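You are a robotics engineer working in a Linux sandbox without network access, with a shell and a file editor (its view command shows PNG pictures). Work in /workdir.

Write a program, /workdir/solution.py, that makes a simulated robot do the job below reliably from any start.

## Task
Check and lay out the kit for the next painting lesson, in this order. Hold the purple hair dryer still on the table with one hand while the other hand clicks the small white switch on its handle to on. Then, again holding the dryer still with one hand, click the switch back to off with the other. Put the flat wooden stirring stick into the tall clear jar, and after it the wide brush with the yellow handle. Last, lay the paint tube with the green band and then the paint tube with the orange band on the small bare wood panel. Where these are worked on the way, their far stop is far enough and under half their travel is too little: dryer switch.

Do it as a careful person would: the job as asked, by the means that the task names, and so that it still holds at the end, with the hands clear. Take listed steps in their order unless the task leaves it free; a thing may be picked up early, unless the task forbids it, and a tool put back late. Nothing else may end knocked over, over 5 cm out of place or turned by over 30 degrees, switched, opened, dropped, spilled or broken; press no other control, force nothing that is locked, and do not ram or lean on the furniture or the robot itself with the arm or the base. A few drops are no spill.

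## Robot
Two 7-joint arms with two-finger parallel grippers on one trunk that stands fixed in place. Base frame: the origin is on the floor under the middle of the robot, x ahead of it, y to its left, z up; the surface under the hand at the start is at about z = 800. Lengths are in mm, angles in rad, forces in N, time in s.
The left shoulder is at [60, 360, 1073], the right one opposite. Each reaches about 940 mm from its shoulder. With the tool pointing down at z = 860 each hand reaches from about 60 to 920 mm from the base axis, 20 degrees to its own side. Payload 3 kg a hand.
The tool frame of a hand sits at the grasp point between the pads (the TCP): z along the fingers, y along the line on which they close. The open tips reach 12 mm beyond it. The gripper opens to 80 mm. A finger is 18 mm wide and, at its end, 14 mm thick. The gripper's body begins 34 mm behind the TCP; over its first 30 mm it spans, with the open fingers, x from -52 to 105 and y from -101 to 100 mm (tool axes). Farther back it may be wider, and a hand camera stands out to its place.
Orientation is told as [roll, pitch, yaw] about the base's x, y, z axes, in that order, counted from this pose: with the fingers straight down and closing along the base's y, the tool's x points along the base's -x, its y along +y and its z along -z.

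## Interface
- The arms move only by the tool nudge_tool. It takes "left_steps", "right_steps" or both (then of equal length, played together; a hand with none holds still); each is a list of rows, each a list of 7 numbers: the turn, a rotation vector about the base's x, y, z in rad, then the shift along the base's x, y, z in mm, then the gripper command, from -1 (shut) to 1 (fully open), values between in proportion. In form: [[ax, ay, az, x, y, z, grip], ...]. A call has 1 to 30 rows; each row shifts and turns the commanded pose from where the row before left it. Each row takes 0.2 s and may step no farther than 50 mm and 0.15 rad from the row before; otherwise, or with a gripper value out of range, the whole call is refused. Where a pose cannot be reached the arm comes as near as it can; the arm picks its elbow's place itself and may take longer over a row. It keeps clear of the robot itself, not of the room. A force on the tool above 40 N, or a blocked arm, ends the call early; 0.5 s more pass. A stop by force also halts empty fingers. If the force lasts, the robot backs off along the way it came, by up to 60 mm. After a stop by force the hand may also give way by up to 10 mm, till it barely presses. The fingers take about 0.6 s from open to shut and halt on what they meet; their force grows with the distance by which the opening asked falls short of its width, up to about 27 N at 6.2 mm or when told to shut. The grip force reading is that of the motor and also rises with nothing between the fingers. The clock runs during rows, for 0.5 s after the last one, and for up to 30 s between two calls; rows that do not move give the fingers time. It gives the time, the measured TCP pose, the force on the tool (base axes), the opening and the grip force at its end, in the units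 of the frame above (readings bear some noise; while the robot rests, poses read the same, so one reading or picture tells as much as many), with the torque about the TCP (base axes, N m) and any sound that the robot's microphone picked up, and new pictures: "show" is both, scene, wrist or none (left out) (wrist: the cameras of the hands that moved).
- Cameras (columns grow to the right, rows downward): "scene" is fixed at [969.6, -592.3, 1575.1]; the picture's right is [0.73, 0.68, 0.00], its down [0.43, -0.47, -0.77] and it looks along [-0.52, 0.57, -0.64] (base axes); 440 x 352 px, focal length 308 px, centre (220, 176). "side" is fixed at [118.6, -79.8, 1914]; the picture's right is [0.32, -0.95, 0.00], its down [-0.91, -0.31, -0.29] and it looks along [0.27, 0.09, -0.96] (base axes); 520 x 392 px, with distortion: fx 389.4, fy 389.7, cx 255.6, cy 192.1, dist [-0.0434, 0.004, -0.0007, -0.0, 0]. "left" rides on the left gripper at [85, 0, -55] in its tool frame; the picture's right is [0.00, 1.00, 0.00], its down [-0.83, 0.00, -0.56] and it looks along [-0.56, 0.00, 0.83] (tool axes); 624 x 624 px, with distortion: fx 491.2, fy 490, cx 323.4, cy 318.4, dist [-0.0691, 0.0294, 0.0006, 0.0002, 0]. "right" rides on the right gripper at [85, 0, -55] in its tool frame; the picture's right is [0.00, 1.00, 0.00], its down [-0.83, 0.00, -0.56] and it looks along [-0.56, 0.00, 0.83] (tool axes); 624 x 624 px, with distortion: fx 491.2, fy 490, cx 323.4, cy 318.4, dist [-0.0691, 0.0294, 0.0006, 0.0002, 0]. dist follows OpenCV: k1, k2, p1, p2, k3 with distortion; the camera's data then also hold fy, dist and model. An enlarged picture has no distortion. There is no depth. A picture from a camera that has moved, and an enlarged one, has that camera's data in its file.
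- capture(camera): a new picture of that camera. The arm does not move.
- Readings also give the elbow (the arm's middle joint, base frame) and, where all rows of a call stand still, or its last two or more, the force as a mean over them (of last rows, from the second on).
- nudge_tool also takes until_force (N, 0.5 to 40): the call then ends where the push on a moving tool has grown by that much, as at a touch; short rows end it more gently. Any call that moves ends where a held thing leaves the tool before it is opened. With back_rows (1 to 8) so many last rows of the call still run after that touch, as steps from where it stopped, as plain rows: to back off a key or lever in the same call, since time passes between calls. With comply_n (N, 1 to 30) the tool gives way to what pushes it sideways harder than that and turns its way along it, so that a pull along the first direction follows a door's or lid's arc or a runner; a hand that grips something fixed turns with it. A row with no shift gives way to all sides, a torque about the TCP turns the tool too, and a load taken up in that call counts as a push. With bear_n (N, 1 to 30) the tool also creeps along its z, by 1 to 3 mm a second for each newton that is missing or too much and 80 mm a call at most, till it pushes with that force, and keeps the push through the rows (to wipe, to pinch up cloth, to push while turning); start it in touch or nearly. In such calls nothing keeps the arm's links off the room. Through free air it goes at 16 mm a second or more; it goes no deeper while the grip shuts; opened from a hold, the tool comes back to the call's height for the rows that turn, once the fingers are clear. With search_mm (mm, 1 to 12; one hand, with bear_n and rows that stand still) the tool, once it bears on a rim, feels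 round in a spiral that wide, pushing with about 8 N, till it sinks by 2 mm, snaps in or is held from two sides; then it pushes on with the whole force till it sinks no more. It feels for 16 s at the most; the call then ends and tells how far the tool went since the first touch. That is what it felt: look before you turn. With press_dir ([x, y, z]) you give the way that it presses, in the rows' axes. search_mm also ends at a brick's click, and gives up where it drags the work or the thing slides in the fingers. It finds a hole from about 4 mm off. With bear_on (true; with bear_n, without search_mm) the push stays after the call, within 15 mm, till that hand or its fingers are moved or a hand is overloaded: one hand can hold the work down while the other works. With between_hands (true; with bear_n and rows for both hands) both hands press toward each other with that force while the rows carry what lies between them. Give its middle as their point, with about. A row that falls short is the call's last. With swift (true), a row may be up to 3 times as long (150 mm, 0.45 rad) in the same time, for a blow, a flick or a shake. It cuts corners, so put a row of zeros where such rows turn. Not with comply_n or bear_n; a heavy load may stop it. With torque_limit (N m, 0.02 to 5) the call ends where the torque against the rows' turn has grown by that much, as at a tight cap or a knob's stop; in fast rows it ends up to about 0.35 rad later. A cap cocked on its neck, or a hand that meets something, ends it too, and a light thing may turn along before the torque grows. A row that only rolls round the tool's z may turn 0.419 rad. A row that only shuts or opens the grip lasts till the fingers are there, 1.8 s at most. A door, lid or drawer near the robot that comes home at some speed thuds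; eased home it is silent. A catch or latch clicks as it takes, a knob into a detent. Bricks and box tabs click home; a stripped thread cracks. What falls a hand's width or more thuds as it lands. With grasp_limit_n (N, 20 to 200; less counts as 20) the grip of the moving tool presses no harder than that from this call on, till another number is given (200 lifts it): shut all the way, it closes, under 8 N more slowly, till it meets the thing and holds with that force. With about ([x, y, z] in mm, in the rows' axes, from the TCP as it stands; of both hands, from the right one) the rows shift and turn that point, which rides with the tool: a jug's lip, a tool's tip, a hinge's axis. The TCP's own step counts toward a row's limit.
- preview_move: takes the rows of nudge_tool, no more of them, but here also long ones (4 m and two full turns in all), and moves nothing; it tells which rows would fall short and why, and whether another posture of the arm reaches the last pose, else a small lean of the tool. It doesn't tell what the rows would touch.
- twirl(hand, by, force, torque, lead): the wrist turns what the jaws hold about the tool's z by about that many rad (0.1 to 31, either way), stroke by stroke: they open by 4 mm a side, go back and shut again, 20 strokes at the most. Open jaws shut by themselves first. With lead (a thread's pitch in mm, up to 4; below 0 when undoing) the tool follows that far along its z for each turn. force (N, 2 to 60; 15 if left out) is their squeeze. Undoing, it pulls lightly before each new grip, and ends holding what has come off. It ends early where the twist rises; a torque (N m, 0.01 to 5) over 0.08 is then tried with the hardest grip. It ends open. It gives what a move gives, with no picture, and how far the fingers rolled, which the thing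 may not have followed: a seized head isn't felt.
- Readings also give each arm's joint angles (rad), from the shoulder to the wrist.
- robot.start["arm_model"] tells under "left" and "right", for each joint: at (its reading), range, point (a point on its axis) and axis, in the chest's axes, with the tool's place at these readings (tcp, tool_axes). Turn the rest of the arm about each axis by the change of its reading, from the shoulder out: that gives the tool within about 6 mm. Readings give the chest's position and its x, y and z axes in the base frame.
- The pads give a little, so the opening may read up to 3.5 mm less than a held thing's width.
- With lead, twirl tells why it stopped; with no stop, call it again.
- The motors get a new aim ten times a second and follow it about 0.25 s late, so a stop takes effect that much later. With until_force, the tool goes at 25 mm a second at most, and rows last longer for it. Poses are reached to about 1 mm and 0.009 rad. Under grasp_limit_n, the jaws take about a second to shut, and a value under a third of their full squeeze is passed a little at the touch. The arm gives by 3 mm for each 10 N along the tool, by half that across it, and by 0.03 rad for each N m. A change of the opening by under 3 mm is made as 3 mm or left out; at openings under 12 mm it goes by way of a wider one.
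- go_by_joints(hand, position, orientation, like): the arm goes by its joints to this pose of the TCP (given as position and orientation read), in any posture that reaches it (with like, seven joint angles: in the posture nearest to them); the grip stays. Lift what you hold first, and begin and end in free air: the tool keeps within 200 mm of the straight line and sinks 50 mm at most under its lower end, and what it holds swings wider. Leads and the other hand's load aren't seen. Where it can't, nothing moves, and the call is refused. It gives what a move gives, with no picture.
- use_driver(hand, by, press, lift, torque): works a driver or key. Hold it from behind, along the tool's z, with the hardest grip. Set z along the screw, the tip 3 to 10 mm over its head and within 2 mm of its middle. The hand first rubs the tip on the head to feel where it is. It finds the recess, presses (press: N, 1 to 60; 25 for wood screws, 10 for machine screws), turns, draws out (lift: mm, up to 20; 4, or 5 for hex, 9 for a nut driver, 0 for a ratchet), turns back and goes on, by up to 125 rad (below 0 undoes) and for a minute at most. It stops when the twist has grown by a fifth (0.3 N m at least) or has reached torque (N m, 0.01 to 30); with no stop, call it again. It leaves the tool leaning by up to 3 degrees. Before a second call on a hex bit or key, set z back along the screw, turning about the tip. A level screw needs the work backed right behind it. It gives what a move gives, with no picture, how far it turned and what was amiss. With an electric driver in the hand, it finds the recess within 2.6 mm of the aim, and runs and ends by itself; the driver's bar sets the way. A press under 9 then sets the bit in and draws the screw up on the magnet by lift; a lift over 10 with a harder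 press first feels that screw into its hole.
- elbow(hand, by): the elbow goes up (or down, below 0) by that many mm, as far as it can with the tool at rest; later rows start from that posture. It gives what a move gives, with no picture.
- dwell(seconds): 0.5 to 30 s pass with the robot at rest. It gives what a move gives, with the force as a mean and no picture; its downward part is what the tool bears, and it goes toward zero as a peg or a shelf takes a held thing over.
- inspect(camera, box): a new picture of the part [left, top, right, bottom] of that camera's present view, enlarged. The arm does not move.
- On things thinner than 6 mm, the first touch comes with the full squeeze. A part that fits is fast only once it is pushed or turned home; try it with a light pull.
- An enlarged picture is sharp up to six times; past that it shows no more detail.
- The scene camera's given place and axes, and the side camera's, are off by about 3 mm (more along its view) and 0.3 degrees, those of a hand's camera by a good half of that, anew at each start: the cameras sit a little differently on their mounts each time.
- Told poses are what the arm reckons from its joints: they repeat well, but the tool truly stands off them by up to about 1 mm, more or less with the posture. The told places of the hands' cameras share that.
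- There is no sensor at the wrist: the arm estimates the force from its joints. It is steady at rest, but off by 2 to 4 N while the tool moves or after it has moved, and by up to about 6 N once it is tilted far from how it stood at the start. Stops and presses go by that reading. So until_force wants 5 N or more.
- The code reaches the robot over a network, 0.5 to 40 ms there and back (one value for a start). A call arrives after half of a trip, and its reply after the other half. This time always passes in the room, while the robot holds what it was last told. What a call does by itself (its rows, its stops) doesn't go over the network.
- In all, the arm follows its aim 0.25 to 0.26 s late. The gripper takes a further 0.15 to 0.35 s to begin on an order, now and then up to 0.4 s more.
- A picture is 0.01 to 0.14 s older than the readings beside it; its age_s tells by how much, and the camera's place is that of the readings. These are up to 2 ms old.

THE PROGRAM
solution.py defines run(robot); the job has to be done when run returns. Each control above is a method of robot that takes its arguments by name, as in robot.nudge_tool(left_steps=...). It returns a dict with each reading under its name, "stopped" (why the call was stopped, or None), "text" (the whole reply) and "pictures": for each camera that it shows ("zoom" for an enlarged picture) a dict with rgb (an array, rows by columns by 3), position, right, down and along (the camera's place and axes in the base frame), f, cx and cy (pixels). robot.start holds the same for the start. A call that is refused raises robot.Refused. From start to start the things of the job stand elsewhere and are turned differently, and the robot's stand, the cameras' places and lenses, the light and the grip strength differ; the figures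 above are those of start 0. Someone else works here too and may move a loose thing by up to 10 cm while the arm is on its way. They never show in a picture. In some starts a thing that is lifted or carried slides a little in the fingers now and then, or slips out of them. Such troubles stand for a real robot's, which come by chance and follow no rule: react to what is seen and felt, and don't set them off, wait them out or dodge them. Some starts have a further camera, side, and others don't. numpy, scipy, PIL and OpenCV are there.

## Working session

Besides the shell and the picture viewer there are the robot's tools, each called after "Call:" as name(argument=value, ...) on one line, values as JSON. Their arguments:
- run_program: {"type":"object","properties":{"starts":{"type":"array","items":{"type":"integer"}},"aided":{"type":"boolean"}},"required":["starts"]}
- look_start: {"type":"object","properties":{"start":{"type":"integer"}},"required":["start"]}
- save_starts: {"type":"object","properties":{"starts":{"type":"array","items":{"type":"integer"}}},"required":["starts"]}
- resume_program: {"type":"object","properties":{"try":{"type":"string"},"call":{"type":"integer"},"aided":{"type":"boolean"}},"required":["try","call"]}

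Start 0 reads:
time_s: 0.0
left_position: [579.5, 166.5, 1289.2]
left_orientation: [0.0, 0.0, -0.004]
left_ft_force: [0.0, 0.0, 0.0]
left_moment: [0.0, 0.0, 0.0]
left_gripper_width: 79.9
left_grip_force: 0.1
left_joint angles: [0.272, 0.023, 0.086, 1.478, -0.002, 1.641, 0.354]
left_elbow: [144.1, 329.1, 1387.1]
right_position: [593.0, -353.2, 1284.3]
right_orientation: [0.0, 0.0, 0.0]
right_ft_force: [0.0, 0.0, 0.0]
right_moment: [0.0, 0.0, 0.0]
right_gripper_width: 79.9
right_grip_force: 0.1
right_joint angles: [0.047, -0.056, -0.033, 1.587, -0.002, 1.611, 0.014]
right_elbow: [125.1, -360.0, 1392.9]
chest position: [-0.1, 0.1, 1073.1]
chest axes: [[1.0, 0.0, 0.0], [0.0, 1.0, 0.0], [0.0, 0.0, 1.0]]
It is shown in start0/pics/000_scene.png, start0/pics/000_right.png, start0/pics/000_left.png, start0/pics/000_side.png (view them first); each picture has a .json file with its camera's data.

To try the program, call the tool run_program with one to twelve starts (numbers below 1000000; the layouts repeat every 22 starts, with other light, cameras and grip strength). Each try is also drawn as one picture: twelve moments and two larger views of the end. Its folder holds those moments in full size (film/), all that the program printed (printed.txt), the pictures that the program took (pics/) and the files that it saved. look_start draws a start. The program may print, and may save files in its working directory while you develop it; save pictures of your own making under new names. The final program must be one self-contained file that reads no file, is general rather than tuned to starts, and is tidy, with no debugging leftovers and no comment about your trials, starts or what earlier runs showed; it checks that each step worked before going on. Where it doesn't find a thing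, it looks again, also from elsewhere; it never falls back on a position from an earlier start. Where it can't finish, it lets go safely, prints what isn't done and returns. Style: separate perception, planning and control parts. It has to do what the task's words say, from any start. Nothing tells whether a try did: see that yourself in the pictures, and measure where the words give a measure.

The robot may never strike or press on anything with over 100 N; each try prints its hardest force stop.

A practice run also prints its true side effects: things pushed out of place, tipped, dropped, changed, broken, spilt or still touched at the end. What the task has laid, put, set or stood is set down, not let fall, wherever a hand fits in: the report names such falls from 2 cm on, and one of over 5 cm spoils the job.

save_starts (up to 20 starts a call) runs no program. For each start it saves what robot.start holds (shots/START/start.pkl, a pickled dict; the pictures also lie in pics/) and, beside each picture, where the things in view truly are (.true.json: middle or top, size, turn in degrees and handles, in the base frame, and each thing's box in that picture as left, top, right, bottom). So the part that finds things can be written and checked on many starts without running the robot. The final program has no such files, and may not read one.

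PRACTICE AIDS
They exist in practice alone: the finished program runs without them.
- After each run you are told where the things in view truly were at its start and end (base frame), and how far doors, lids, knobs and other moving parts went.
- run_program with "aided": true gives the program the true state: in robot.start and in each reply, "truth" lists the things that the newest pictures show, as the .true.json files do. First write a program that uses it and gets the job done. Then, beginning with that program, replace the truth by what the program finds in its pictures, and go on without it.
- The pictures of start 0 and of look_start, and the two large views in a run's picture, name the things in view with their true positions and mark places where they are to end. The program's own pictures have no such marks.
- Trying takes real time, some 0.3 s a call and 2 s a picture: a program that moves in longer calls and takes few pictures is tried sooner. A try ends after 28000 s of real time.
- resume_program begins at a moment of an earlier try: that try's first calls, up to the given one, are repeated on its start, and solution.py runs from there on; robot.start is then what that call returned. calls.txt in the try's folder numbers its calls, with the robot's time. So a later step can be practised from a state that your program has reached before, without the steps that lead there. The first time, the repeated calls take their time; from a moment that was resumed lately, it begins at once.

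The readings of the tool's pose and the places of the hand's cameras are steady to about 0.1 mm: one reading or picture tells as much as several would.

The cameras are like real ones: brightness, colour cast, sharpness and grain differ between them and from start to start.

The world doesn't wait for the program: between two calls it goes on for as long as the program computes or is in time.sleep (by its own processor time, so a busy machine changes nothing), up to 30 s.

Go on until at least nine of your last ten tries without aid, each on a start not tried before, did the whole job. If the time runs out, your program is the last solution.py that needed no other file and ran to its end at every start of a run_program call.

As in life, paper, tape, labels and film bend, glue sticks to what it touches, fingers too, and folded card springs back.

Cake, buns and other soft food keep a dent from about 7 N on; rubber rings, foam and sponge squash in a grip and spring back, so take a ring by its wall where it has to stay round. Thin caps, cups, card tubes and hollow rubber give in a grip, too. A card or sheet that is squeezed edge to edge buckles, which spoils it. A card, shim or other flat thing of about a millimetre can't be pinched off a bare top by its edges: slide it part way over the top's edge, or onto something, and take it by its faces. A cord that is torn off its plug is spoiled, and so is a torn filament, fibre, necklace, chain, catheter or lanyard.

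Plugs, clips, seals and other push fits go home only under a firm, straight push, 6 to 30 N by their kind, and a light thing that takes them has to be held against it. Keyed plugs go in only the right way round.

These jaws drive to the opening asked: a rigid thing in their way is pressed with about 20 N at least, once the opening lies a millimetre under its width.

```bash
cd /workdir; ls -laR . | head -50; nproc; free -g; python3 -c "import numpy, scipy, cv2, PIL; print(numpy.__version__, scipy.__version__, cv2.__version__, PIL.__version__)"; python3 --version; pip list 2>/dev/null
```

```text
.:
total 16
drwxr-xr-x  4 agent agent 4096 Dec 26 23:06 .
drwxr-xr-x 22 root  root  4096 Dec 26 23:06 ..
drwxr-xr-x  2 agent agent 4096 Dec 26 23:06 pics
drwxr-xr-x  3 agent agent 4096 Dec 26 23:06 start0

./pics:
total 8
drwxr-xr-x 2 agent agent 4096 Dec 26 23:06 .
drwxr-xr-x 4 agent agent 4096 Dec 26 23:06 ..

./start0:
total 12
drwxr-xr-x 3 agent agent 4096 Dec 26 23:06 .
drwxr-xr-x 4 agent agent 4096 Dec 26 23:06 ..
drwxr-xr-x 2 agent agent 4096 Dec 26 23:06 pics

./start0/pics:
total 1588
drwxr-xr-x 2 agent agent   4096 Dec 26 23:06 .
drwxr-xr-x 3 agent agent   4096 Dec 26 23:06 ..
-rw-r--r-- 1 agent agent    272 Jan  1  1970 000_left.json
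-rw-r--r-- 1 agent agent 529986 Jan  1  1970 000_left.png
-rw-r--r-- 1 agent agent    271 Jan  1  1970 000_right.json
-rw-r--r-- 1 agent agent 508293 Jan  1  1970 000_right.png
-rw-r--r-- 1 agent agent    196 Jan  1  1970 000_scene.json
-rw-r--r-- 1 agent agent 277183 Jan  1  1970 000_scene.png
-rw-r--r-- 1 agent agent    270 Jan  1  1970 000_side.json
-rw-r--r-- 1 agent agent 276516 Jan  1  1970 000_side.png
2
               total        used        free      shared  buff/cache   available
Mem:               3           0           3           0           0           3
Swap:              0           0           0
2.3.5 1.16.1 4.12.0 12.3.0
Python 3.13.15
```

View /workdir/start0/pics/000_scene.png

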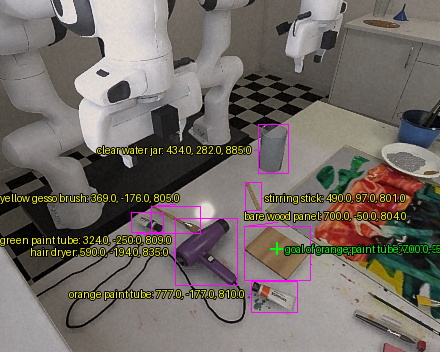

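View /workdir/start0/pics/000_right.png

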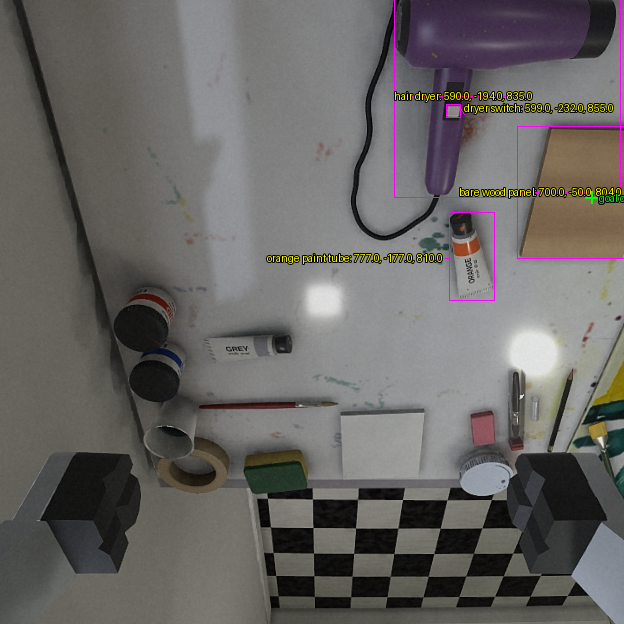

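View /workdir/start0/pics/000_left.png

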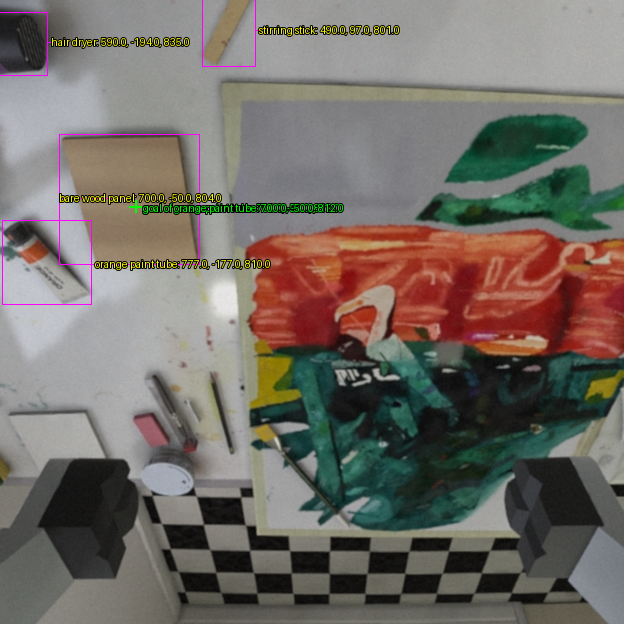

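View /workdir/start0/pics/000_side.png

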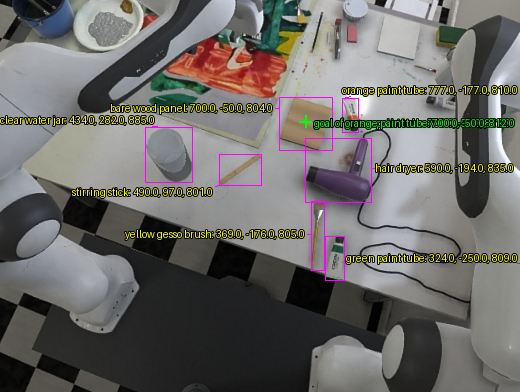

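Call:
save_starts(starts=[0,1,2,3,4,5,6,7,8,9,10,11,12,13,14,15,16,17,18,19])

```text
shots/0: start.pkl, pics/000_scene.true.json, pics/000_right.true.json, pics/000_left.true.json, pics/000_side.true.json
shots/1: start.pkl, pics/000_scene.true.json, pics/000_right.true.json, pics/000_left.true.json, pics/000_side.true.json
shots/2: start.pkl, pics/000_scene.true.json, pics/000_right.true.json, pics/000_left.true.json, pics/000_side.true.json
shots/3: start.pkl, pics/000_scene.true.json, pics/000_right.true.json, pics/000_left.true.json, pics/000_side.true.json
shots/4: start.pkl, pics/000_scene.true.json, pics/000_right.true.json, pics/000_left.true.json, pics/000_side.true.json
shots/5: start.pkl, pics/000_scene.true.json, pics/000_right.true.json, pics/000_left.true.json, pics/000_side.true.json
shots/6: start.pkl, pics/000_scene.true.json, pics/000_right.true.json, pics/000_left.true.json, pics/000_side.true.json
shots/7: start.pkl, pics/000_scene.true.json, pics/000_right.true.json, pics/000_left.true.json, pics/000_side.true.json
shots/8: start.pkl, pics/000_scene.true.json, pics/000_right.true.json, pics/000_left.true.json, pics/000_side.true.json
shots/9: start.pkl, pics/000_scene.true.json, pics/000_right.true.json, pics/000_left.true.json, pics/000_side.true.json
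shots/10: start.pkl, pics/000_scene.true.json, pics/000_right.true.json, pics/000_left.true.json, pics/000_side.true.json
shots/11: start.pkl, pics/000_scene.true.json, pics/000_right.true.json, pics/000_left.true.json, pics/000_side.true.json
shots/12: start.pkl, pics/000_scene.true.json, pics/000_right.true.json, pics/000_left.true.json, pics/000_side.true.json
shots/13: start.pkl, pics/000_scene.true.json, pics/000_right.true.json, pics/000_left.true.json, pics/000_side.true.json
shots/14: start.pkl, pics/000_scene.true.json, pics/000_right.true.json, pics/000_left.true.json, pics/000_side.true.json
shots/15: start.pkl, pics/000_scene.true.json, pics/000_right.true.json, pics/000_left.true.json, pics/000_side.true.json
shots/16: start.pkl, pics/000_scene.true.json, pics/000_right.true.json, pics/000_left.true.json, pics/000_side.true.json
shots/17: start.pkl, pics/000_scene.true.json, pics/000_right.true.json, pics/000_left.true.json, pics/000_side.true.json
shots/18: start.pkl, pics/000_scene.true.json, pics/000_right.true.json, pics/000_left.true.json, pics/000_side.true.json
shots/19: start.pkl, pics/000_scene.true.json, pics/000_right.true.json, pics/000_left.true.json, pics/000_side.true.json
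```

```bash
cd /workdir; cat start0/pics/*.json; ls -R shots | head -40
```

```text
{"position": [494.8, 165.9, 1343.5], "right": [0.0015, 1.0, 0.0001], "down": [0.8271, -0.0013, 0.5621], "along": [0.5621, -0.0007, -0.8271], "f": 491.2, "cx": 323.4, "cy": 318.4, "fy": 490.0, "dist": [-0.0691, 0.0294, 0.0006, 0.0002, 0], "model": "radial", "age_s": 0.024}{"position": [507.3, -353.4, 1339.3], "right": [-0.0014, 1.0, 0.0003], "down": [0.8263, 0.001, 0.5632], "along": [0.5632, 0.0011, -0.8263], "f": 491.2, "cx": 323.4, "cy": 318.4, "fy": 490.0, "dist": [-0.0691, 0.0294, 0.0006, 0.0002, 0], "model": "radial", "age_s": 0.033}{"position": [969.6, -592.3, 1575.1], "right": [0.7337, 0.6794, 0.0], "down": [0.4329, -0.4675, -0.7708], "along": [-0.5237, 0.5656, -0.6371], "f": 308.4, "cx": 220.0, "cy": 176.0, "age_s": 0.037}{"position": [118.6, -79.8, 1914.0], "right": [0.319, -0.9478, 0.0], "down": [-0.9074, -0.3054, -0.2889], "along": [0.2738, 0.0921, -0.9574], "f": 389.4, "cx": 255.6, "cy": 192.1, "fy": 389.7, "dist": [-0.0434, 0.004, -0.0007, -0.0, 0], "model": "radial", "age_s": 0.04}shots:
0
1
10
11
12
13
14
15
16
17
18
19
2
3
4
5
6
7
8
9

shots/0:
pics
start.pkl

shots/0/pics:
000_left.json
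000_left.png
000_left.true.json
000_right.json
000_right.png
000_right.true.json
000_scene.json
000_scene.png
000_scene.true.json
000_side.json
000_side.png
000_side.true.json
```

```bash
cd /workdir; cat shots/0/pics/000_scene.true.json; echo; cat shots/0/pics/000_right.true.json; python3 -c "
import pickle
d=pickle.load(open('shots/0/start.pkl','rb'))
for k,v in d.items():
    if k=='pictures':
        for c,p in v.items(): print(c,{a:(b if a!='rgb' else b.shape) for a,b in p.items()})
    else: print(k,repr(v))
"
```

```text
{"time_s": 0.0, "things": [{"name": "hair dryer", "centre": [590.0, -194.0, 835.0], "size": [184.0, 190.0, 71.0], "yaw": 90.0, "tilt": 0, "foot_top_z": [800.0, 871.0], "handles": [[640.0, -232.0, 835.0]], "box": [175, 218, 237, 285]}, {"name": "dryer switch", "centre": [599.0, -232.0, 855.0], "moves": "slides", "axis": [-1.0, 0.0, 0.0], "now": 0.0, "shut_open": [0.0, 13.0]}, {"name": "stirring stick", "centre": [490.0, 97.0, 801.0], "size": [150.0, 16.0, 3.0], "yaw": 146.0, "tilt": 0, "foot_top_z": [800.0, 803.0], "box": [245, 182, 261, 210]}, {"name": "clear water jar", "centre": [434.0, 282.0, 885.0], "size": [98.0, 96.0, 170.0], "yaw": 23.0, "tilt": 0, "foot_top_z": [800.0, 970.0], "box": [258, 124, 288, 173]}, {"name": "yellow gesso brush", "centre": [369.0, -176.0, 805.0], "size": [200.0, 28.0, 10.0], "yaw": 10.0, "tilt": 1, "foot_top_z": [799.0, 811.0], "box": [151, 206, 200, 233]}, {"name": "green paint tube", "centre": [324.0, -250.0, 809.0], "size": [118.0, 43.0, 27.0], "yaw": 7.0, "tilt": 8, "foot_top_z": [787.0, 831.0], "box": [131, 212, 163, 232]}, {"name": "bare wood panel", "centre": [700.0, -50.0, 804.0], "size": [127.0, 152.0, 9.0], "yaw": 90.0, "tilt": 0, "foot_top_z": [800.0, 809.0], "box": [244, 226, 310, 280]}, {"name": "orange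 paint tube", "centre": [777.0, -177.0, 810.0], "size": [118.0, 43.0, 27.0], "yaw": -159.0, "tilt": 7, "foot_top_z": [789.0, 830.0], "box": [251, 281, 297, 312]}]}
{"time_s": 0.0, "things": [{"name": "hair dryer", "centre": [590.0, -194.0, 835.0], "size": [184.0, 190.0, 71.0], "yaw": 90.0, "tilt": 0, "foot_top_z": [800.0, 871.0], "handles": [[640.0, -232.0, 835.0]], "box": [394, -10, 620, 197]}, {"name": "dryer switch", "centre": [599.0, -232.0, 855.0], "moves": "slides", "axis": [-1.0, 0.0, 0.0], "now": 0.0, "shut_open": [0.0, 13.0], "box": [446, 104, 460, 117]}, {"name": "stirring stick", "centre": [490.0, 97.0, 801.0], "size": [150.0, 16.0, 3.0], "yaw": 146.0, "tilt": 0, "foot_top_z": [800.0, 803.0]}, {"name": "clear water jar", "centre": [434.0, 282.0, 885.0], "size": [98.0, 96.0, 170.0], "yaw": 23.0, "tilt": 0, "foot_top_z": [800.0, 970.0]}, {"name": "yellow gesso brush", "centre": [369.0, -176.0, 805.0], "size": [200.0, 28.0, 10.0], "yaw": 10.0, "tilt": 1, "foot_top_z": [799.0, 811.0]}, {"name": "green paint tube", "centre": [324.0, -250.0, 809.0], "size": [118.0, 43.0, 27.0], "yaw": 7.0, "tilt": 8, "foot_top_z": [787.0, 831.0]}, {"name": "bare wood panel", "centre": [700.0, -50.0, 804.0], "size": [127.0, 152.0, 9.0], "yaw": 90.0, "tilt": 0, "foot_top_z": [800.0, 809.0], "box": [517, 126, 653, 258]}, {"name": "orange paint tube", "centre": [777.0, -177.0, 810.0], "size": [118.0, 43.0, 27.0], "yaw": -159.0, "tilt": 7, "foot_top_z": [789.0, 830.0], "box": [449, 212, 494, 300]}]}stopped None
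text 'time_s: 0.0\nleft_position: [579.5, 166.5, 1289.2]\nleft_orientation: [0.0, 0.0, -0.004]\nleft_ft_force: [0.0, 0.0, 0.0]\nleft_moment: [0.0, 0.0, 0.0]\nleft_gripper_width: 79.9\nleft_grip_force: 0.1\nleft_joint angles: [0.272, 0.023, 0.086, 1.478, -0.002, 1.641, 0.354]\nleft_elbow: [144.1, 329.1, 1387.1]\nright_position: [593.0, -353.2, 1284.3]\nright_orientation: [0.0, 0.0, 0.0]\nright_ft_force: [0.0, 0.0, 0.0]\nright_moment: [0.0, 0.0, 0.0]\nright_gripper_width: 79.9\nright_grip_force: 0.1\nright_joint angles: [0.047, -0.056, -0.033, 1.587, -0.002, 1.611, 0.014]\nright_elbow: [125.1, -360.0, 1392.9]\nchest position: [-0.1, 0.1, 1073.1]\nchest axes: [[1.0, 0.0, 0.0], [0.0, 1.0, 0.0], [0.0, 0.0, 1.0]]'
time_s 0.0
left_position [579.5, 166.5, 1289.2]
left_orientation [0.0, 0.0, -0.004]
left_ft_force [0.0, 0.0, 0.0]
left_moment [0.0, 0.0, 0.0]
left_gripper_width 79.9
left_grip_force 0.1
left_joint angles [0.272, 0.023, 0.086, 1.478, -0.002, 1.641, 0.354]
left_elbow [144.1, 329.1, 1387.1]
right_position [593.0, -353.2, 1284.3]
right_orientation [0.0, 0.0, 0.0]
right_ft_force [0.0, 0.0, 0.0]
right_moment [0.0, 0.0, 0.0]
right_gripper_width 79.9
right_grip_force 0.1
right_joint angles [0.047, -0.056, -0.033, 1.587, -0.002, 1.611, 0.014]
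right_elbow [125.1, -360.0, 1392.9]
chest position [-0.1, 0.1, 1073.1]
chest axes [[1.0, 0.0, 0.0], [0.0, 1.0, 0.0], [0.0, 0.0, 1.0]]
scene {'position': array([ 969.6, -592.3, 1575.1]), 'right': array([0.7337, 0.6794, 0.    ]), 'down': array([ 0.4329, -0.4675, -0.7708]), 'along': array([-0.5237,  0.5656, -0.6371]), 'f': 308.4, 'cx': 220.0, 'cy': 176.0, 'age_s': 0.037, 'rgb': (352, 440, 3)}
right {'position': array([ 507.3, -353.4, 1339.3]), 'right': array([-1.4e-03,  1.0e+00,  3.0e-04]), 'down': array([0.8263, 0.001 , 0.5632]), 'along': array([ 0.5632,  0.0011, -0.8263]), 'f': 491.2, 'cx': 323.4, 'cy': 318.4, 'fy': 490.0, 'dist': array([-0.0691,  0.0294,  0.0006,  0.0002,  0.    ]), 'model': 'radial', 'age_s': 0.033, 'rgb': (624, 624, 3)}
left {'position': array([ 494.8,  165.9, 1343.5]), 'right': array([1.5e-03, 1.0e+00, 1.0e-04]), 'down': array([ 0.8271, -0.0013,  0.5621]), 'along': array([ 5.621e-01, -7.000e-04, -8.271e-01]), 'f': 491.2, 'cx': 323.4, 'cy': 318.4, 'fy': 490.0, 'dist': array([-0.0691,  0.0294,  0.0006,  0.0002,  0.    ]), 'model': 'radial', 'age_s': 0.024, 'rgb': (624, 624, 3)}
side {'position': array([ 118.6,  -79.8, 1914. ]), 'right': array([ 0.319 , -0.9478,  0.    ]), 'down': array([-0.9074, -0.3054, -0.2889]), 'along': array([ 0.2738,  0.0921, -0.9574]), 'f': 389.4, 'cx': 255.6, 'cy': 192.1, 'fy': 389.7, 'dist': array([-0.0434,  0.004 , -0.0007, -0.    ,  0.    ]), 'model': 'radial', 'age_s': 0.04, 'rgb': (392, 520, 3)}
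arm_model {'left': {'at': [0.27227, 0.02182, 0.08552, 1.47899, -0.00122, 1.64148, 0.355], 'range': [[-2.86234, 2.86234], [-1.72788, 1.72788], [-2.86234, 2.86234], [0.10472, 3.03687], [-2.86234, 2.86234], [-0.57596, 3.12414], [-3.64774, 2.07694]], 'point': [[60.0, 360.0, 0.0], [60.0, 360.0, 0.0], [66.6, 358.1, 315.9], [143.9, 329.3, 314.1], [497.4, 197.3, 423.3], [497.4, 197.3, 423.3], [579.7, 166.5, 316.2]], 'axis': [[0.0, 0.0, -1.0], [0.269, 0.9631, 0.0], [-0.021, 0.0059, -0.9998], [0.3502, 0.9367, -0.0019], [-0.9344, 0.3492, -0.07], [0.3501, 0.9367, -0.0007], [0.0008, 0.0004, 1.0]], 'slides': [False, False, False, False, False, False, False], 'tcp': [579.6, 166.4, 216.2], 'tool_axes': [[-1.0, 0.0027, 0.0008], [0.0027, 1.0, -0.0004], [-0.0008, -0.0004, -1.0]]}, 'right': {'at': [0.04782, -0.05603, -0.03386, 1.58563, -0.00192, 1.61164, 0.01344], 'range': [[-2.86234, 2.86234], [-1.72788, 1.72788], [-2.86234, 2.86234], [0.10472, 3.03687], [-2.86234, 2.86234], [-0.57596, 3.12414], [-3.64774, 2.07694]], 'point': [[60.0, -360.0, 0.0], [60.0, -360.0, 0.0], [42.3, -360.8, 315.5], [124.7, -359.7, 320.1], [504.9, -354.6, 418.4], [504.9, -354.6, 418.4], [593.0, -353.4, 311.4]], 'axis': [[0.0, 0.0, 1.0], [-0.0479, 0.9989, 0.0], [-0.056, -0.0027, 0.9984], [-0.014, 0.9999, 0.0019], [0.9991, 0.0139, 0.0412], [-0.0139, 0.9999, -0.0001], [0.0004, -0.0001, -1.0]], 'slides': [False, False, False, False, False, False, False], 'tcp': [593.0, -353.4, 211.4], 'tool_axes': [[-1.0, -0.0005, -0.0004], [-0.0005, 1.0, -0.0001], [0.0004, -0.0001, -1.0]]}}
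```

Call:
save_starts(starts=[20,21,22,23,24,25,26,27,28,29,30,31,32,33,34,35,36,37,38,39])

```text
shots/20: start.pkl, pics/000_scene.true.json, pics/000_right.true.json, pics/000_left.true.json, pics/000_side.true.json
shots/21: start.pkl, pics/000_scene.true.json, pics/000_right.true.json, pics/000_left.true.json, pics/000_side.true.json
shots/22: start.pkl, pics/000_scene.true.json, pics/000_right.true.json, pics/000_left.true.json, pics/000_side.true.json
shots/23: start.pkl, pics/000_scene.true.json, pics/000_right.true.json, pics/000_left.true.json, pics/000_side.true.json
shots/24: start.pkl, pics/000_scene.true.json, pics/000_right.true.json, pics/000_left.true.json, pics/000_side.true.json
shots/25: start.pkl, pics/000_scene.true.json, pics/000_right.true.json, pics/000_left.true.json, pics/000_side.true.json
shots/26: start.pkl, pics/000_scene.true.json, pics/000_right.true.json, pics/000_left.true.json, pics/000_side.true.json
shots/27: start.pkl, pics/000_scene.true.json, pics/000_right.true.json, pics/000_left.true.json, pics/000_side.true.json
shots/28: start.pkl, pics/000_scene.true.json, pics/000_right.true.json, pics/000_left.true.json, pics/000_side.true.json
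shots/29: start.pkl, pics/000_scene.true.json, pics/000_right.true.json, pics/000_left.true.json, pics/000_side.true.json
shots/30: start.pkl, pics/000_scene.true.json, pics/000_right.true.json, pics/000_left.true.json, pics/000_side.true.json
shots/31: start.pkl, pics/000_scene.true.json, pics/000_right.true.json, pics/000_left.true.json, pics/000_side.true.json
shots/32: start.pkl, pics/000_scene.true.json, pics/000_right.true.json, pics/000_left.true.json, pics/000_side.true.json
shots/33: start.pkl, pics/000_scene.true.json, pics/000_right.true.json, pics/000_left.true.json, pics/000_side.true.json
shots/34: start.pkl, pics/000_scene.true.json, pics/000_right.true.json, pics/000_left.true.json, pics/000_side.true.json
shots/35: start.pkl, pics/000_scene.true.json, pics/000_right.true.json, pics/000_left.true.json, pics/000_side.true.json
shots/36: start.pkl, pics/000_scene.true.json, pics/000_right.true.json, pics/000_left.true.json, pics/000_side.true.json
shots/37: start.pkl, pics/000_scene.true.json, pics/000_right.true.json, pics/000_left.true.json, pics/000_side.true.json
shots/38: start.pkl, pics/000_scene.true.json, pics/000_right.true.json, pics/000_left.true.json, pics/000_side.true.json
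shots/39: start.pkl, pics/000_scene.true.json, pics/000_right.true.json, pics/000_left.true.json, pics/000_side.true.json
```

```bash
cd /workdir; mkdir -p dev; cat > dev/tab.py <<'E'
import json,pickle,glob
import numpy as np
for s in range(40):
    T={}
    for c in ['scene','side','left','right']:
        try: t=json.load(open(f'shots/{s}/pics/000_{c}.true.json'))
        except: continue
        for th in t['things']: T.setdefault(th['name'],th)
    d=pickle.load(open(f'shots/{s}/start.pkl','rb'))
    out=f'{s:2d} '
    for n in ['hair dryer','dryer switch','stirring stick','clear water jar','yellow gesso brush','green paint tube','orange paint tube','bare wood panel']:
        t=T.get(n)
        if t is None: out+=' ---- |';continue
        out+=' %4d %4d %3d %s|'%(*t['centre'], ('%4d'%t['yaw']) if 'yaw' in t else t['axis'][:2])
    print(out, set(T)-set(['hair dryer','dryer switch','stirring stick','clear water jar','yellow gesso brush','green paint tube','orange paint tube','bare wood panel']))
for s in range(40):
    d=pickle.load(open(f'shots/{s}/start.pkl','rb'))
    t=json.load(open(f'shots/{s}/pics/000_scene.true.json'))
    print(s,d['left_position'],d['right_position'],d['pictures']['scene']['position'],d['pictures']['scene']['f'],d['pictures']['side']['position'], d['pictures']['left']['f'],d['pictures']['left']['rgb'].shape, d['arm_model']['left']['point'][0], d['chest position'])
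for s in range(0,40,4):
    t=json.load(open(f'shots/{s}/pics/000_scene.true.json'))
    print([(x['name'],x.get('size'),x.get('foot_top_z')) for x in t['things']])
E
python3 dev/tab.py
python3 - <<'E'
import pickle,cv2,numpy as np
for cam,nc in [('side',4),('scene',4)]:
  for part in range(2):
    ims=[]
    for s in range(part*12,part*12+12):
        d=pickle.load(open(f'/workdir/shots/{s}/start.pkl','rb'))
        im=cv2.resize(d['pictures'][cam]['rgb'][...,::-1],(520,400)).copy()
        cv2.putText(im,str(s),(5,25),0,0.9,(0,255,255),2)
        ims.append(im)
    cv2.imwrite(f'/workdir/dev/{cam}{part}.png',np.vstack([np.hstack(ims[i:i+nc]) for i in range(0,12,nc)]))
E
```

```text
 0   590 -194 835   90|  599 -232 855 [-1.0, 0.0]|  490   97 801  146|  434  282 885   23|  369 -176 805   10|  324 -250 809    7|  777 -177 810 -159|  700  -50 804   90| set()
 1   540 -144 835   90|  549 -182 855 [-1.0, 0.0]|  334   75 801  -81|  378  251 885   18|  251  124 805  -90|  291 -160 809  -24|  767 -171 810  140|  650    0 804   90| {'hair dryer cord'}
 2   590  -94 835   90|  599 -132 855 [-1.0, 0.0]|  462   64 801  139|  411  221 885 -176|  341  337 805  157|  409 -116 809  -83|  771 -241 810  135|  700   50 804   90| set()
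 3   640 -144 835   90|  649 -182 855 [-1.0, 0.0]|  363  167 801  -59|  522  282 885 -107|  487  -85 805  -92|  373    2 809   56|  813 -254 810 -137|  858   13 804   83| set()
 4   540 -194 835   90|  549 -232 855 [-1.0, 0.0]|  382   -8 801  -31|  331  247 885  146|  270   20 805   90|  275 -133 809 -180|  827 -323 810   -2|  780 -140 804  -72| set()
 5   540 -194 835   90|  549 -232 855 [-1.0, 0.0]|  478  -48 801 -170|  352   53 885  100|  296  236 805   -8|  369 -117 809   -2|  862 -279 810   55|  650  -50 804   90| set()
 6   540 -194 835   90|  549 -232 855 [-1.0, 0.0]|  410   49 801   -9|  298  188 885  -96|  270   20 805   90|  448  -40 809  178|  722 -285 813   39|  777  -89 804 -112| {'hair dryer cord'}
 7   590 -144 835   90|  599 -182 855 [-1.0, 0.0]|  381    3 801  140|  425  207 885  156|  311  230 805   79|  396 -161 809  175|  780 -313 810  -56|  700    0 804   90| {'hair dryer cord'}
 8   590 -194 835   90|  599 -232 855 [-1.0, 0.0]|  456  -92 801  -73|  517  292 885  -93|  380  -22 805   76|  366 -223 809  101|  869 -106 810  -26|  700  -50 804   90| {'hair dryer cord'}
 9   540 -194 835   90|  549 -232 855 [-1.0, 0.0]|  468  -82 801 -141|  307  288 885 -125|  308  -12 805   92|  262 -223 809  -66|  876 -297 810  100|  734  -44 804   89| set()
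10   640  -94 835   90|  649 -132 855 [-1.0, 0.0]|  482   32 801  -19|  544  235 885  -19|  417  311 805 -106|  431  -93 809  114|  843 -210 810   55|  750   50 804   90| set()
11   590 -144 835   90|  599 -182 855 [-1.0, 0.0]|  328   14 801  101|  375  286 885  -98|  414  148 805    2|  348 -168 809  -45|  766 -237 811  -98|  700    0 804   90| {'hair dryer cord'}
12   640 -194 835   90|  650 -232 855 [-1.0, 0.0]|  484  -78 801  138|  569  191 885   93|  378  -36 805  -77|  457 -265 810    1|  817 -277 810 -167|  750  -50 804   90| {'hair dryer cord'}
13   540 -194 835   90|  549 -232 855 [-1.0, 0.0]|  408  -85 801  -61|  375  230 885 -152|  270   20 805   90|  271 -158 809  -63|  762 -241 810  -38|  650  -50 804   90| set()
14   456  -46 833  170|  495  -42 852 [-0.17, -0.98]|  344 -135 801  -88|  446  217 885   26|  340  205 805  -92|  268 -175 809   25|  799 -144 810  139|  748    9 804  -87| {'hair dryer cord'}
15   640 -144 835   90|  649 -182 855 [-1.0, 0.0]|  424    9 801  162|  519  232 885  -32|  400  155 805  -97|  466  -88 809   32|  840 -164 810  121|  750    0 804   90| set()
16   590  -94 835   90|  599 -132 855 [-1.0, 0.0]|  411  198 801   82|  437  373 885   38|  297  182 805  -86|  388 -100 809  -29|  742 -167 812   97|  700   50 804   90| {'hair dryer cord'}
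17   444 -186 835 -177|  481 -174 855 [0.05, -1.0]|  393   13 801  160|  345  239 885  153|  254  -19 805  108|  264 -229 809   36|  838 -335 810   22|  650  -50 804   90| set()
18   546  -58 834  173|  584  -53 854 [-0.12, -0.99]|  537  306 801 -174|  547  131 885   62|  390  274 805  -55|  365  -14 809 -110|  852 -175 810  -36|  785    4 804   92| set()
19   640 -144 835   90|  649 -182 855 [-1.0, 0.0]|  501   -7 801  119|  542  320 885  -74|  431  236 805   91|  428 -153 809  129|  832 -143 810  -11|  750    0 804   90| {'hair dryer cord'}
20   438 -196 834  -90| ---- |  423   -6 801 -164|  269  275 885 -108|  253   73 805   94|  256 -168 809  -78|  699 -254 810 -112|  650  -50 804   90| set()
21   640  -94 835   90|  649 -132 855 [-1.0, 0.0]|  497   59 801  -31|  454  427 885  -14|  352   85 805   86|  453 -131 809  -83|  728 -275 810  -10|  750   50 804   90| set()
22   590 -194 835   90|  599 -232 855 [-1.0, 0.0]|  490   97 801  146|  434  282 885   23|  369 -176 805   10|  324 -250 809    7|  777 -177 810 -159|  700  -50 804   90| set()
23   540 -144 835   90|  549 -182 855 [-1.0, 0.0]|  334   75 801  -81|  378  251 885   18|  251  124 805  -90|  291 -160 809  -25|  767 -171 810  140|  650    0 804   90| set()
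24   590  -94 835   90|  599 -132 855 [-1.0, 0.0]|  462   64 801  139|  411  221 885 -176|  341  337 805  157|  409 -116 809  -83|  771 -241 810  135|  700   50 804   90| {'hair dryer cord'}
25   640 -144 835   90|  649 -182 855 [-1.0, 0.0]|  363  167 801  -59|  522  282 885 -107|  487  -85 805  -92|  373    2 809   56|  813 -254 810 -137|  858   13 804   83| set()
26   540 -194 835   90|  549 -232 855 [-1.0, 0.0]|  382   -8 801  -31|  331  247 885  146|  270   20 805   90|  275 -133 809 -180|  827 -323 810   -2|  780 -140 804  -72| set()
27   540 -194 835   90|  549 -232 855 [-1.0, 0.0]|  478  -48 801 -170|  352   53 885  100|  296  236 805   -8|  369 -117 809   -2|  863 -278 810   55|  650  -50 804   90| set()
28   540 -194 835   90|  549 -232 855 [-1.0, 0.0]|  410   49 801   -9|  298  188 885  -96|  270   20 805   90|  448  -40 809  178|  722 -285 813   39|  777  -89 804 -112| set()
29   590 -144 835   90|  599 -182 855 [-1.0, 0.0]|  381    3 801  140|  425  207 885  156|  311  230 805   79|  396 -161 809  175|  780 -313 810  -56|  700    0 804   90| set()
30   590 -194 835   90|  599 -232 855 [-1.0, 0.0]|  456  -92 801  -73|  517  292 885  -93|  380  -22 805   76|  366 -223 809  101|  869 -106 810  -26|  700  -50 804   90| {'hair dryer cord'}
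31   540 -194 835   90|  549 -232 855 [-1.0, 0.0]|  468  -82 801 -141|  307  288 885 -125|  308  -12 805   92|  262 -223 809  -66|  876 -297 810  100|  734  -44 804   89| {'hair dryer cord'}
32   640  -94 835   90|  649 -132 855 [-1.0, 0.0]|  482   32 801  -19|  544  235 885  -19|  417  311 805 -106|  431  -93 809  114|  843 -210 810   55|  750   50 804   90| {'hair dryer cord', 'hair dryer plug'}
33   590 -144 835   90|  599 -182 855 [-1.0, 0.0]|  328   14 801  101|  375  286 885  -98|  414  148 805    2|  348 -167 809  -45|  767 -237 811  -98|  700    0 804   90| {'hair dryer cord'}
34   640 -194 835   90|  650 -232 855 [-1.0, 0.0]|  484  -78 801  138|  569  191 885   93|  378  -36 805  -77|  457 -265 810    1|  817 -277 810 -167|  750  -50 804   90| {'hair dryer cord', 'hair dryer plug'}
35   540 -194 835   90|  549 -232 855 [-1.0, 0.0]|  408  -85 801  -61|  375  230 885 -152|  270   20 805   90|  271 -158 809  -63|  762 -241 810  -38|  650  -50 804   90| set()
36   456  -46 833  170|  495  -42 852 [-0.17, -0.98]|  344 -135 801  -88|  446  217 885   26|  340  205 805  -92|  268 -175 809   25|  799 -144 810  139|  748    9 804  -87| {'hair dryer cord'}
37   640 -144 835   90|  649 -182 855 [-1.0, 0.0]|  424    9 801  162|  519  232 885  -32|  400  155 805  -97|  466  -87 809   32|  840 -163 810  121|  750    0 804   90| {'hair dryer cord'}
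38   590  -94 835   90|  600 -132 855 [-1.0, 0.0]|  411  198 801   82|  437  373 885   38|  297  182 805  -86|  388 -100 809  -29|  742 -166 812   97|  700   50 804   90| set()
39   444 -186 835 -177|  481 -174 855 [0.05, -1.0]|  393   13 801  160|  345  239 885  153|  254  -19 805  108|  264 -229 809   36|  838 -335 810   22|  650  -50 804   90| set()
0 [579.5, 166.5, 1289.2] [593.0, -353.2, 1284.3] [ 969.6 -592.3 1575.1] 308.4 [ 118.6  -79.8 1914. ] 491.2 (624, 624, 3) [60.0, 360.0, 0.0] [-0.1, 0.1, 1073.1]
1 [491.6, 168.2, 1282.2] [478.6, -190.8, 1184.1] [1017.2  254.4 1797.4] 435.6 [ 133.9   20.4 1967.1] 491.2 (624, 624, 3) [60.0, 360.0, 0.0] [-0.1, -0.0, 1072.9]
2 [507.4, 167.7, 1250.3] [484.2, -195.0, 1256.8] [ 883.1  518.6 1814.3] 427.3 [ 729.2 -242.5 1956.2] 491.2 (624, 624, 3) [60.0, 360.0, 0.0] [-0.2, -0.0, 1073.0]
3 [538.9, 239.5, 1247.0] [518.4, -215.7, 1242.7] [1091.6 -147.1 1825.4] 314.0 [ 737.4 -293.1 2314.6] 491.2 (624, 624, 3) [60.0, 360.0, 0.0] [0.1, -0.1, 1073.0]
4 [494.1, 149.7, 1226.0] [496.1, -392.3, 1252.0] [1110.5  555.3 1569. ] 342.2 [ 499.3 -293.  2046.8] 491.2 (624, 624, 3) [60.0, 360.0, 0.0] [-0.1, -0.1, 1072.9]
5 [637.1, 110.4, 1216.9] [606.8, -311.1, 1264.2] [1360.8  -40.9 1579.2] 358.1 [ 875.6 -213.2 1966.9] 491.2 (624, 624, 3) [60.0, 360.0, 0.0] [-0.0, -0.2, 1073.0]
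6 [515.5, 121.7, 1195.2] [509.8, -280.0, 1197.5] [1248.3 -247.6 1604. ] 404.5 [ 929.9 -205.6 2288.4] 491.2 (624, 624, 3) [60.0, 360.0, 0.0] [0.0, 0.2, 1072.9]
7 [620.4, 174.1, 1240.5] [613.0, -287.1, 1182.6] [1181.7  380.4 1630.3] 406.4 [ 517.9  -98.8 2042.3] 491.2 (624, 624, 3) [60.0, 360.0, 0.0] [-0.1, 0.3, 1072.8]
8 [598.3, 161.0, 1213.1] [477.4, -232.4, 1203.7] [ 347.9  690.8 1707.7] 471.0 [ 232.1  118.  1949.6] 491.2 (624, 624, 3) [60.0, 360.0, 0.0] [-0.0, 0.2, 1072.8]
9 [476.5, 91.0, 1290.8] [557.3, -351.4, 1264.9] [1613.5  171.8 1850.9] 483.6 [ 319.3  -15.  2100.9] 491.2 (624, 624, 3) [60.0, 360.0, 0.0] [-0.2, -0.1, 1072.8]
10 [611.3, 315.3, 1188.6] [618.1, -233.6, 1283.6] [1464.1  497.3 1921.6] 483.6 [ 212.1   68.8 1991.1] 491.2 (624, 624, 3) [60.0, 360.0, 0.0] [-0.0, 0.1, 1073.1]
11 [616.2, 197.0, 1259.7] [519.8, -310.1, 1233.0] [1018.4  452.  1700. ] 371.8 [ 438.6 -104.  2007.8] 491.2 (624, 624, 3) [60.0, 360.0, 0.0] [0.0, 0.0, 1073.0]
12 [562.1, 88.3, 1263.3] [459.2, -283.8, 1223.6] [1100.6 -145.2 1797.8] 390.7 [ 672.1  -40.3 2327. ] 491.2 (624, 624, 3) [60.0, 360.0, 0.0] [-0.1, 0.1, 1073.1]
13 [617.6, 97.7, 1213.7] [545.6, -345.5, 1290.4] [ 997.3 -285.7 1800.8] 354.0 [ 226.6  -68.7 2006.1] 491.2 (624, 624, 3) [60.0, 360.0, 0.0] [0.0, -0.1, 1072.9]
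14 [634.0, 204.9, 1187.5] [465.0, -259.3, 1191.8] [ 949.5 -528.5 1668. ] 306.2 [  89.   -78.8 1945.5] 491.2 (624, 624, 3) [60.0, 360.0, 0.0] [-0.1, -0.1, 1072.8]
15 [607.6, 248.4, 1281.3] [592.0, -264.9, 1267.3] [ 501.8  806.2 1510.9] 483.6 [ 732.1  -71.4 1946. ] 491.2 (624, 624, 3) [60.0, 360.0, 0.0] [0.0, 0.1, 1073.0]
16 [472.6, 251.7, 1268.8] [619.7, -255.5, 1187.1] [1081.8   28.2 1764.2] 436.9 [ 547.5  -88.6 2330.9] 491.2 (624, 624, 3) [60.0, 360.0, 0.0] [-0.0, 0.1, 1072.9]
17 [555.4, 66.7, 1253.2] [543.2, -366.6, 1286.4] [ 819.6  716.3 1683.6] 349.6 [ 803.7 -282.6 2009.1] 491.2 (624, 624, 3) [60.0, 360.0, 0.0] [0.1, 0.0, 1073.0]
18 [517.2, 211.7, 1211.8] [563.8, -141.8, 1254.9] [1289.5 -122.9 1642.3] 332.9 [1016.9  142.3 2296.2] 491.2 (624, 624, 3) [60.0, 360.0, 0.0] [-0.0, 0.0, 1073.0]
19 [574.1, 268.9, 1289.8] [562.7, -273.9, 1238.2] [1172.2  -58.6 1720.5] 377.5 [ 418.1  -70.4 1969.7] 491.2 (624, 624, 3) [60.0, 360.0, 0.0] [0.2, -0.1, 1073.0]
20 [602.4, 223.9, 1257.8] [527.0, -278.9, 1199.4] [1140.9 -229.6 1628.9] 306.2 [ 667.2  -68.9 1991.5] 491.2 (624, 624, 3) [60.0, 360.0, 0.0] [-0.1, 0.0, 1073.0]
21 [572.8, 281.4, 1195.0] [560.8, -193.8, 1284.6] [1479.   418.7 1907.4] 483.6 [ 245.8  274.6 1975.9] 491.2 (624, 624, 3) [60.0, 360.0, 0.0] [-0.2, -0.0, 1073.0]
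22 [470.7, 117.4, 1223.8] [451.7, -294.4, 1267.7] [1351.  -532.1 1821.6] 440.9 [ 817.8   28.9 1932.1] 491.2 (624, 624, 3) [60.0, 360.0, 0.0] [0.0, 0.0, 1072.8]
23 [544.8, 241.6, 1222.8] [604.2, -317.5, 1240.0] [1136.4 -122.3 1684.2] 312.1 [ 3.4380e+02 -1.7000e+00  1.9931e+03] 491.2 (624, 624, 3) [60.0, 360.0, 0.0] [0.0, -0.1, 1072.8]
24 [645.2, 230.4, 1188.8] [557.5, -171.5, 1210.0] [1287.4  169.4 1611. ] 474.6 [ 395.7    7.4 2023.6] 491.2 (624, 624, 3) [60.0, 360.0, 0.0] [0.1, -0.1, 1073.2]
25 [517.9, 212.7, 1283.2] [492.9, -225.5, 1272.3] [1254.   131.4 1688.8] 367.9 [ 600.7  -26.6 2014.3] 491.2 (624, 624, 3) [60.0, 360.0, 0.0] [0.0, 0.2, 1073.0]
26 [618.0, 177.6, 1184.4] [545.2, -324.7, 1253.2] [ 976.9 -638.5 1698.3] 280.4 [ 513.4 -134.4 2083.7] 491.2 (624, 624, 3) [60.0, 360.0, 0.0] [-0.2, -0.1, 1072.9]
27 [479.4, 73.1, 1279.9] [505.3, -259.3, 1267.4] [1190.2 -213.8 1764.7] 296.4 [ 258.8  -26.1 2020.6] 491.2 (624, 624, 3) [60.0, 360.0, 0.0] [-0.1, 0.2, 1073.0]
28 [496.8, 136.4, 1209.9] [500.6, -291.5, 1247.4] [1144.1  397.  1597.1] 411.9 [ 719.  -197.9 1987.3] 491.2 (624, 624, 3) [60.0, 360.0, 0.0] [-0.0, 0.0, 1073.0]
29 [576.4, 126.0, 1236.1] [478.8, -213.2, 1244.6] [ 835.1 -568.9 1802.4] 281.5 [ 201.7   56.3 2003. ] 491.2 (624, 624, 3) [60.0, 360.0, 0.0] [0.1, -0.1, 1073.0]
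30 [512.1, 108.4, 1287.9] [453.4, -288.9, 1228.5] [1114.3   37.3 1793. ] 330.7 [ 730.   -63.2 2329.8] 491.2 (624, 624, 3) [60.0, 360.0, 0.0] [0.0, 0.0, 1073.1]
31 [553.9, 79.5, 1265.3] [501.1, -376.0, 1233.2] [1282.2 -179.2 1697.7] 323.2 [ 201.2 -184.3 2057.9] 491.2 (624, 624, 3) [60.0, 360.0, 0.0] [0.1, 0.1, 1073.1]
32 [590.7, 235.0, 1265.3] [508.6, -258.4, 1232.4] [1506.8  368.  1928.9] 483.6 [ 455.   -96.4 2027.6] 491.2 (624, 624, 3) [60.0, 360.0, 0.0] [0.1, 0.1, 1073.0]
33 [533.6, 201.8, 1233.5] [482.7, -264.8, 1216.1] [1100.5 -142.  1752.5] 395.5 [ 178.5  -47.4 1975.9] 491.2 (624, 624, 3) [60.0, 360.0, 0.0] [-0.1, 0.0, 1073.0]
34 [493.7, 141.6, 1200.2] [430.3, -323.4, 1227.9] [ 973.6 -423.3 1785.4] 292.0 [ 675.1  147.2 2309.2] 491.2 (624, 624, 3) [60.0, 360.0, 0.0] [-0.0, 0.1, 1073.1]
35 [478.9, 79.4, 1270.5] [497.6, -348.1, 1274.8] [1082.9 -291.2 1724.7] 356.9 [ 298.1   16.3 2017.7] 491.2 (624, 624, 3) [60.0, 360.0, 0.0] [0.1, 0.2, 1072.9]
36 [587.7, 161.7, 1227.2] [464.8, -270.8, 1191.5] [1250.5 -214.9 1532.9] 321.2 [ 252.6 -155.7 1981.5] 491.2 (624, 624, 3) [60.0, 360.0, 0.0] [0.1, 0.1, 1073.0]
37 [502.7, 233.7, 1212.4] [482.6, -222.1, 1226.3] [1257.2 -298.3 1558.7] 317.1 [ 747.   -20.5 1953.7] 491.2 (624, 624, 3) [60.0, 360.0, 0.0] [0.0, -0.0, 1072.9]
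38 [603.3, 279.5, 1224.5] [658.0, -219.2, 1205.0] [1627.3  882.7 2025.4] 483.6 [ 308.6  213.1 1986.2] 491.2 (624, 624, 3) [60.0, 360.0, 0.0] [0.1, 0.1, 1073.2]
39 [512.0, 130.3, 1198.4] [562.9, -388.9, 1287.3] [1295.9  273.  1597.4] 382.5 [ 257.   109.3 2059.5] 491.2 (624, 624, 3) [60.0, 360.0, 0.0] [-0.1, -0.1, 1072.9]
[('hair dryer', [184.0, 190.0, 71.0], [800.0, 871.0]), ('dryer switch', None, None), ('stirring stick', [150.0, 16.0, 3.0], [800.0, 803.0]), ('clear water jar', [98.0, 96.0, 170.0], [800.0, 970.0]), ('yellow gesso brush', [200.0, 28.0, 10.0], [799.0, 811.0]), ('green paint tube', [118.0, 43.0, 27.0], [787.0, 831.0]), ('bare wood panel', [127.0, 152.0, 9.0], [800.0, 809.0]), ('orange paint tube', [118.0, 43.0, 27.0], [789.0, 830.0])]
[('hair dryer', [184.0, 190.0, 71.0], [800.0, 871.0]), ('dryer switch', None, None), ('stirring stick', [150.0, 16.0, 3.0], [800.0, 803.0]), ('clear water jar', [98.0, 96.0, 170.0], [800.0, 970.0]), ('yellow gesso brush', [200.0, 28.0, 10.0], [799.0, 811.0]), ('green paint tube', [118.0, 43.0, 27.0], [787.0, 831.0]), ('bare wood panel', [127.0, 152.0, 9.0], [800.0, 809.0]), ('orange paint tube', [118.0, 43.0, 27.0], [789.0, 830.0])]
[('hair dryer', [184.0, 190.0, 71.0], [800.0, 871.0]), ('dryer switch', None, None), ('stirring stick', [150.0, 16.0, 3.0], [800.0, 803.0]), ('clear water jar', [98.0, 96.0, 170.0], [800.0, 970.0]), ('yellow gesso brush', [200.0, 28.0, 10.0], [799.0, 811.0]), ('green paint tube', [118.0, 43.0, 27.0], [787.0, 831.0]), ('bare wood panel', [127.0, 152.0, 9.0], [800.0, 809.0]), ('orange paint tube', [118.0, 43.0, 27.0], [789.0, 830.0]), ('hair dryer cord', None, None)]
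[('hair dryer', [184.0, 190.0, 71.0], [800.0, 871.0]), ('dryer switch', None, None), ('stirring stick', [150.0, 16.0, 3.0], [800.0, 803.0]), ('clear water jar', [98.0, 96.0, 170.0], [800.0, 970.0]), ('yellow gesso brush', [200.0, 28.0, 10.0], [799.0, 811.0]), ('green paint tube', [118.0, 43.0, 27.0], [787.0, 833.0]), ('bare wood panel', [127.0, 152.0, 9.0], [800.0, 809.0]), ('orange paint tube', [118.0, 43.0, 27.0], [789.0, 830.0]), ('hair dryer cord', None, None)]
[('hair dryer', [184.0, 190.0, 71.0], [800.0, 871.0]), ('dryer switch', None, None), ('stirring stick', [150.0, 16.0, 3.0], [800.0, 803.0]), ('clear water jar', [98.0, 96.0, 170.0], [800.0, 970.0]), ('yellow gesso brush', [200.0, 28.0, 10.0], [799.0, 811.0]), ('green paint tube', [118.0, 43.0, 27.0], [787.0, 831.0]), ('bare wood panel', [127.0, 152.0, 9.0], [800.0, 809.0]), ('orange paint tube', [118.0, 43.0, 27.0], [787.0, 836.0]), ('hair dryer cord', None, None)]
[('hair dryer', [184.0, 190.0, 71.0], [798.0, 871.0]), ('stirring stick', [150.0, 16.0, 3.0], [800.0, 803.0]), ('clear water jar', [98.0, 96.0, 170.0], [800.0, 970.0]), ('yellow gesso brush', [200.0, 28.0, 10.0], [799.0, 811.0]), ('green paint tube', [118.0, 43.0, 27.0], [787.0, 831.0]), ('bare wood panel', [127.0, 152.0, 9.0], [800.0, 809.0]), ('orange paint tube', [118.0, 43.0, 27.0], [789.0, 830.0])]
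[('hair dryer', [184.0, 190.0, 71.0], [800.0, 871.0]), ('dryer switch', None, None), ('stirring stick', [150.0, 16.0, 3.0], [800.0, 803.0]), ('clear water jar', [98.0, 96.0, 170.0], [800.0, 970.0]), ('yellow gesso brush', [200.0, 28.0, 10.0], [799.0, 811.0]), ('green paint tube', [118.0, 43.0, 27.0], [787.0, 831.0]), ('bare wood panel', [127.0, 152.0, 9.0], [800.0, 809.0]), ('orange paint tube', [118.0, 43.0, 27.0], [789.0, 830.0]), ('hair dryer cord', None, None)]
[('hair dryer', [184.0, 190.0, 71.0], [800.0, 871.0]), ('dryer switch', None, None), ('stirring stick', [150.0, 16.0, 3.0], [800.0, 803.0]), ('clear water jar', [98.0, 96.0, 170.0], [800.0, 970.0]), ('yellow gesso brush', [200.0, 28.0, 10.0], [799.0, 811.0]), ('green paint tube', [118.0, 43.0, 27.0], [787.0, 831.0]), ('bare wood panel', [127.0, 152.0, 9.0], [800.0, 809.0]), ('orange paint tube', [118.0, 43.0, 27.0], [788.0, 837.0])]
[('hair dryer', [184.0, 190.0, 71.0], [800.0, 871.0]), ('dryer switch', None, None), ('stirring stick', [150.0, 16.0, 3.0], [800.0, 803.0]), ('clear water jar', [98.0, 96.0, 170.0], [800.0, 970.0]), ('yellow gesso brush', [200.0, 28.0, 10.0], [799.0, 811.0]), ('green paint tube', [118.0, 43.0, 27.0], [787.0, 831.0]), ('bare wood panel', [127.0, 152.0, 9.0], [800.0, 809.0]), ('orange paint tube', [118.0, 43.0, 27.0], [789.0, 830.0]), ('hair dryer cord', None, None), ('hair dryer plug', [36.0, 40.0, 43.0], [910.0, 950.0])]
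[('hair dryer', [184.0, 190.0, 71.0], [793.0, 873.0]), ('dryer switch', None, None), ('stirring stick', [150.0, 16.0, 3.0], [800.0, 803.0]), ('clear water jar', [98.0, 96.0, 170.0], [800.0, 970.0]), ('yellow gesso brush', [200.0, 28.0, 10.0], [799.0, 811.0]), ('green paint tube', [118.0, 43.0, 27.0], [787.0, 831.0]), ('bare wood panel', [127.0, 152.0, 9.0], [800.0, 809.0]), ('orange paint tube', [118.0, 43.0, 27.0], [789.0, 830.0]), ('hair dryer cord', None, None)]
```

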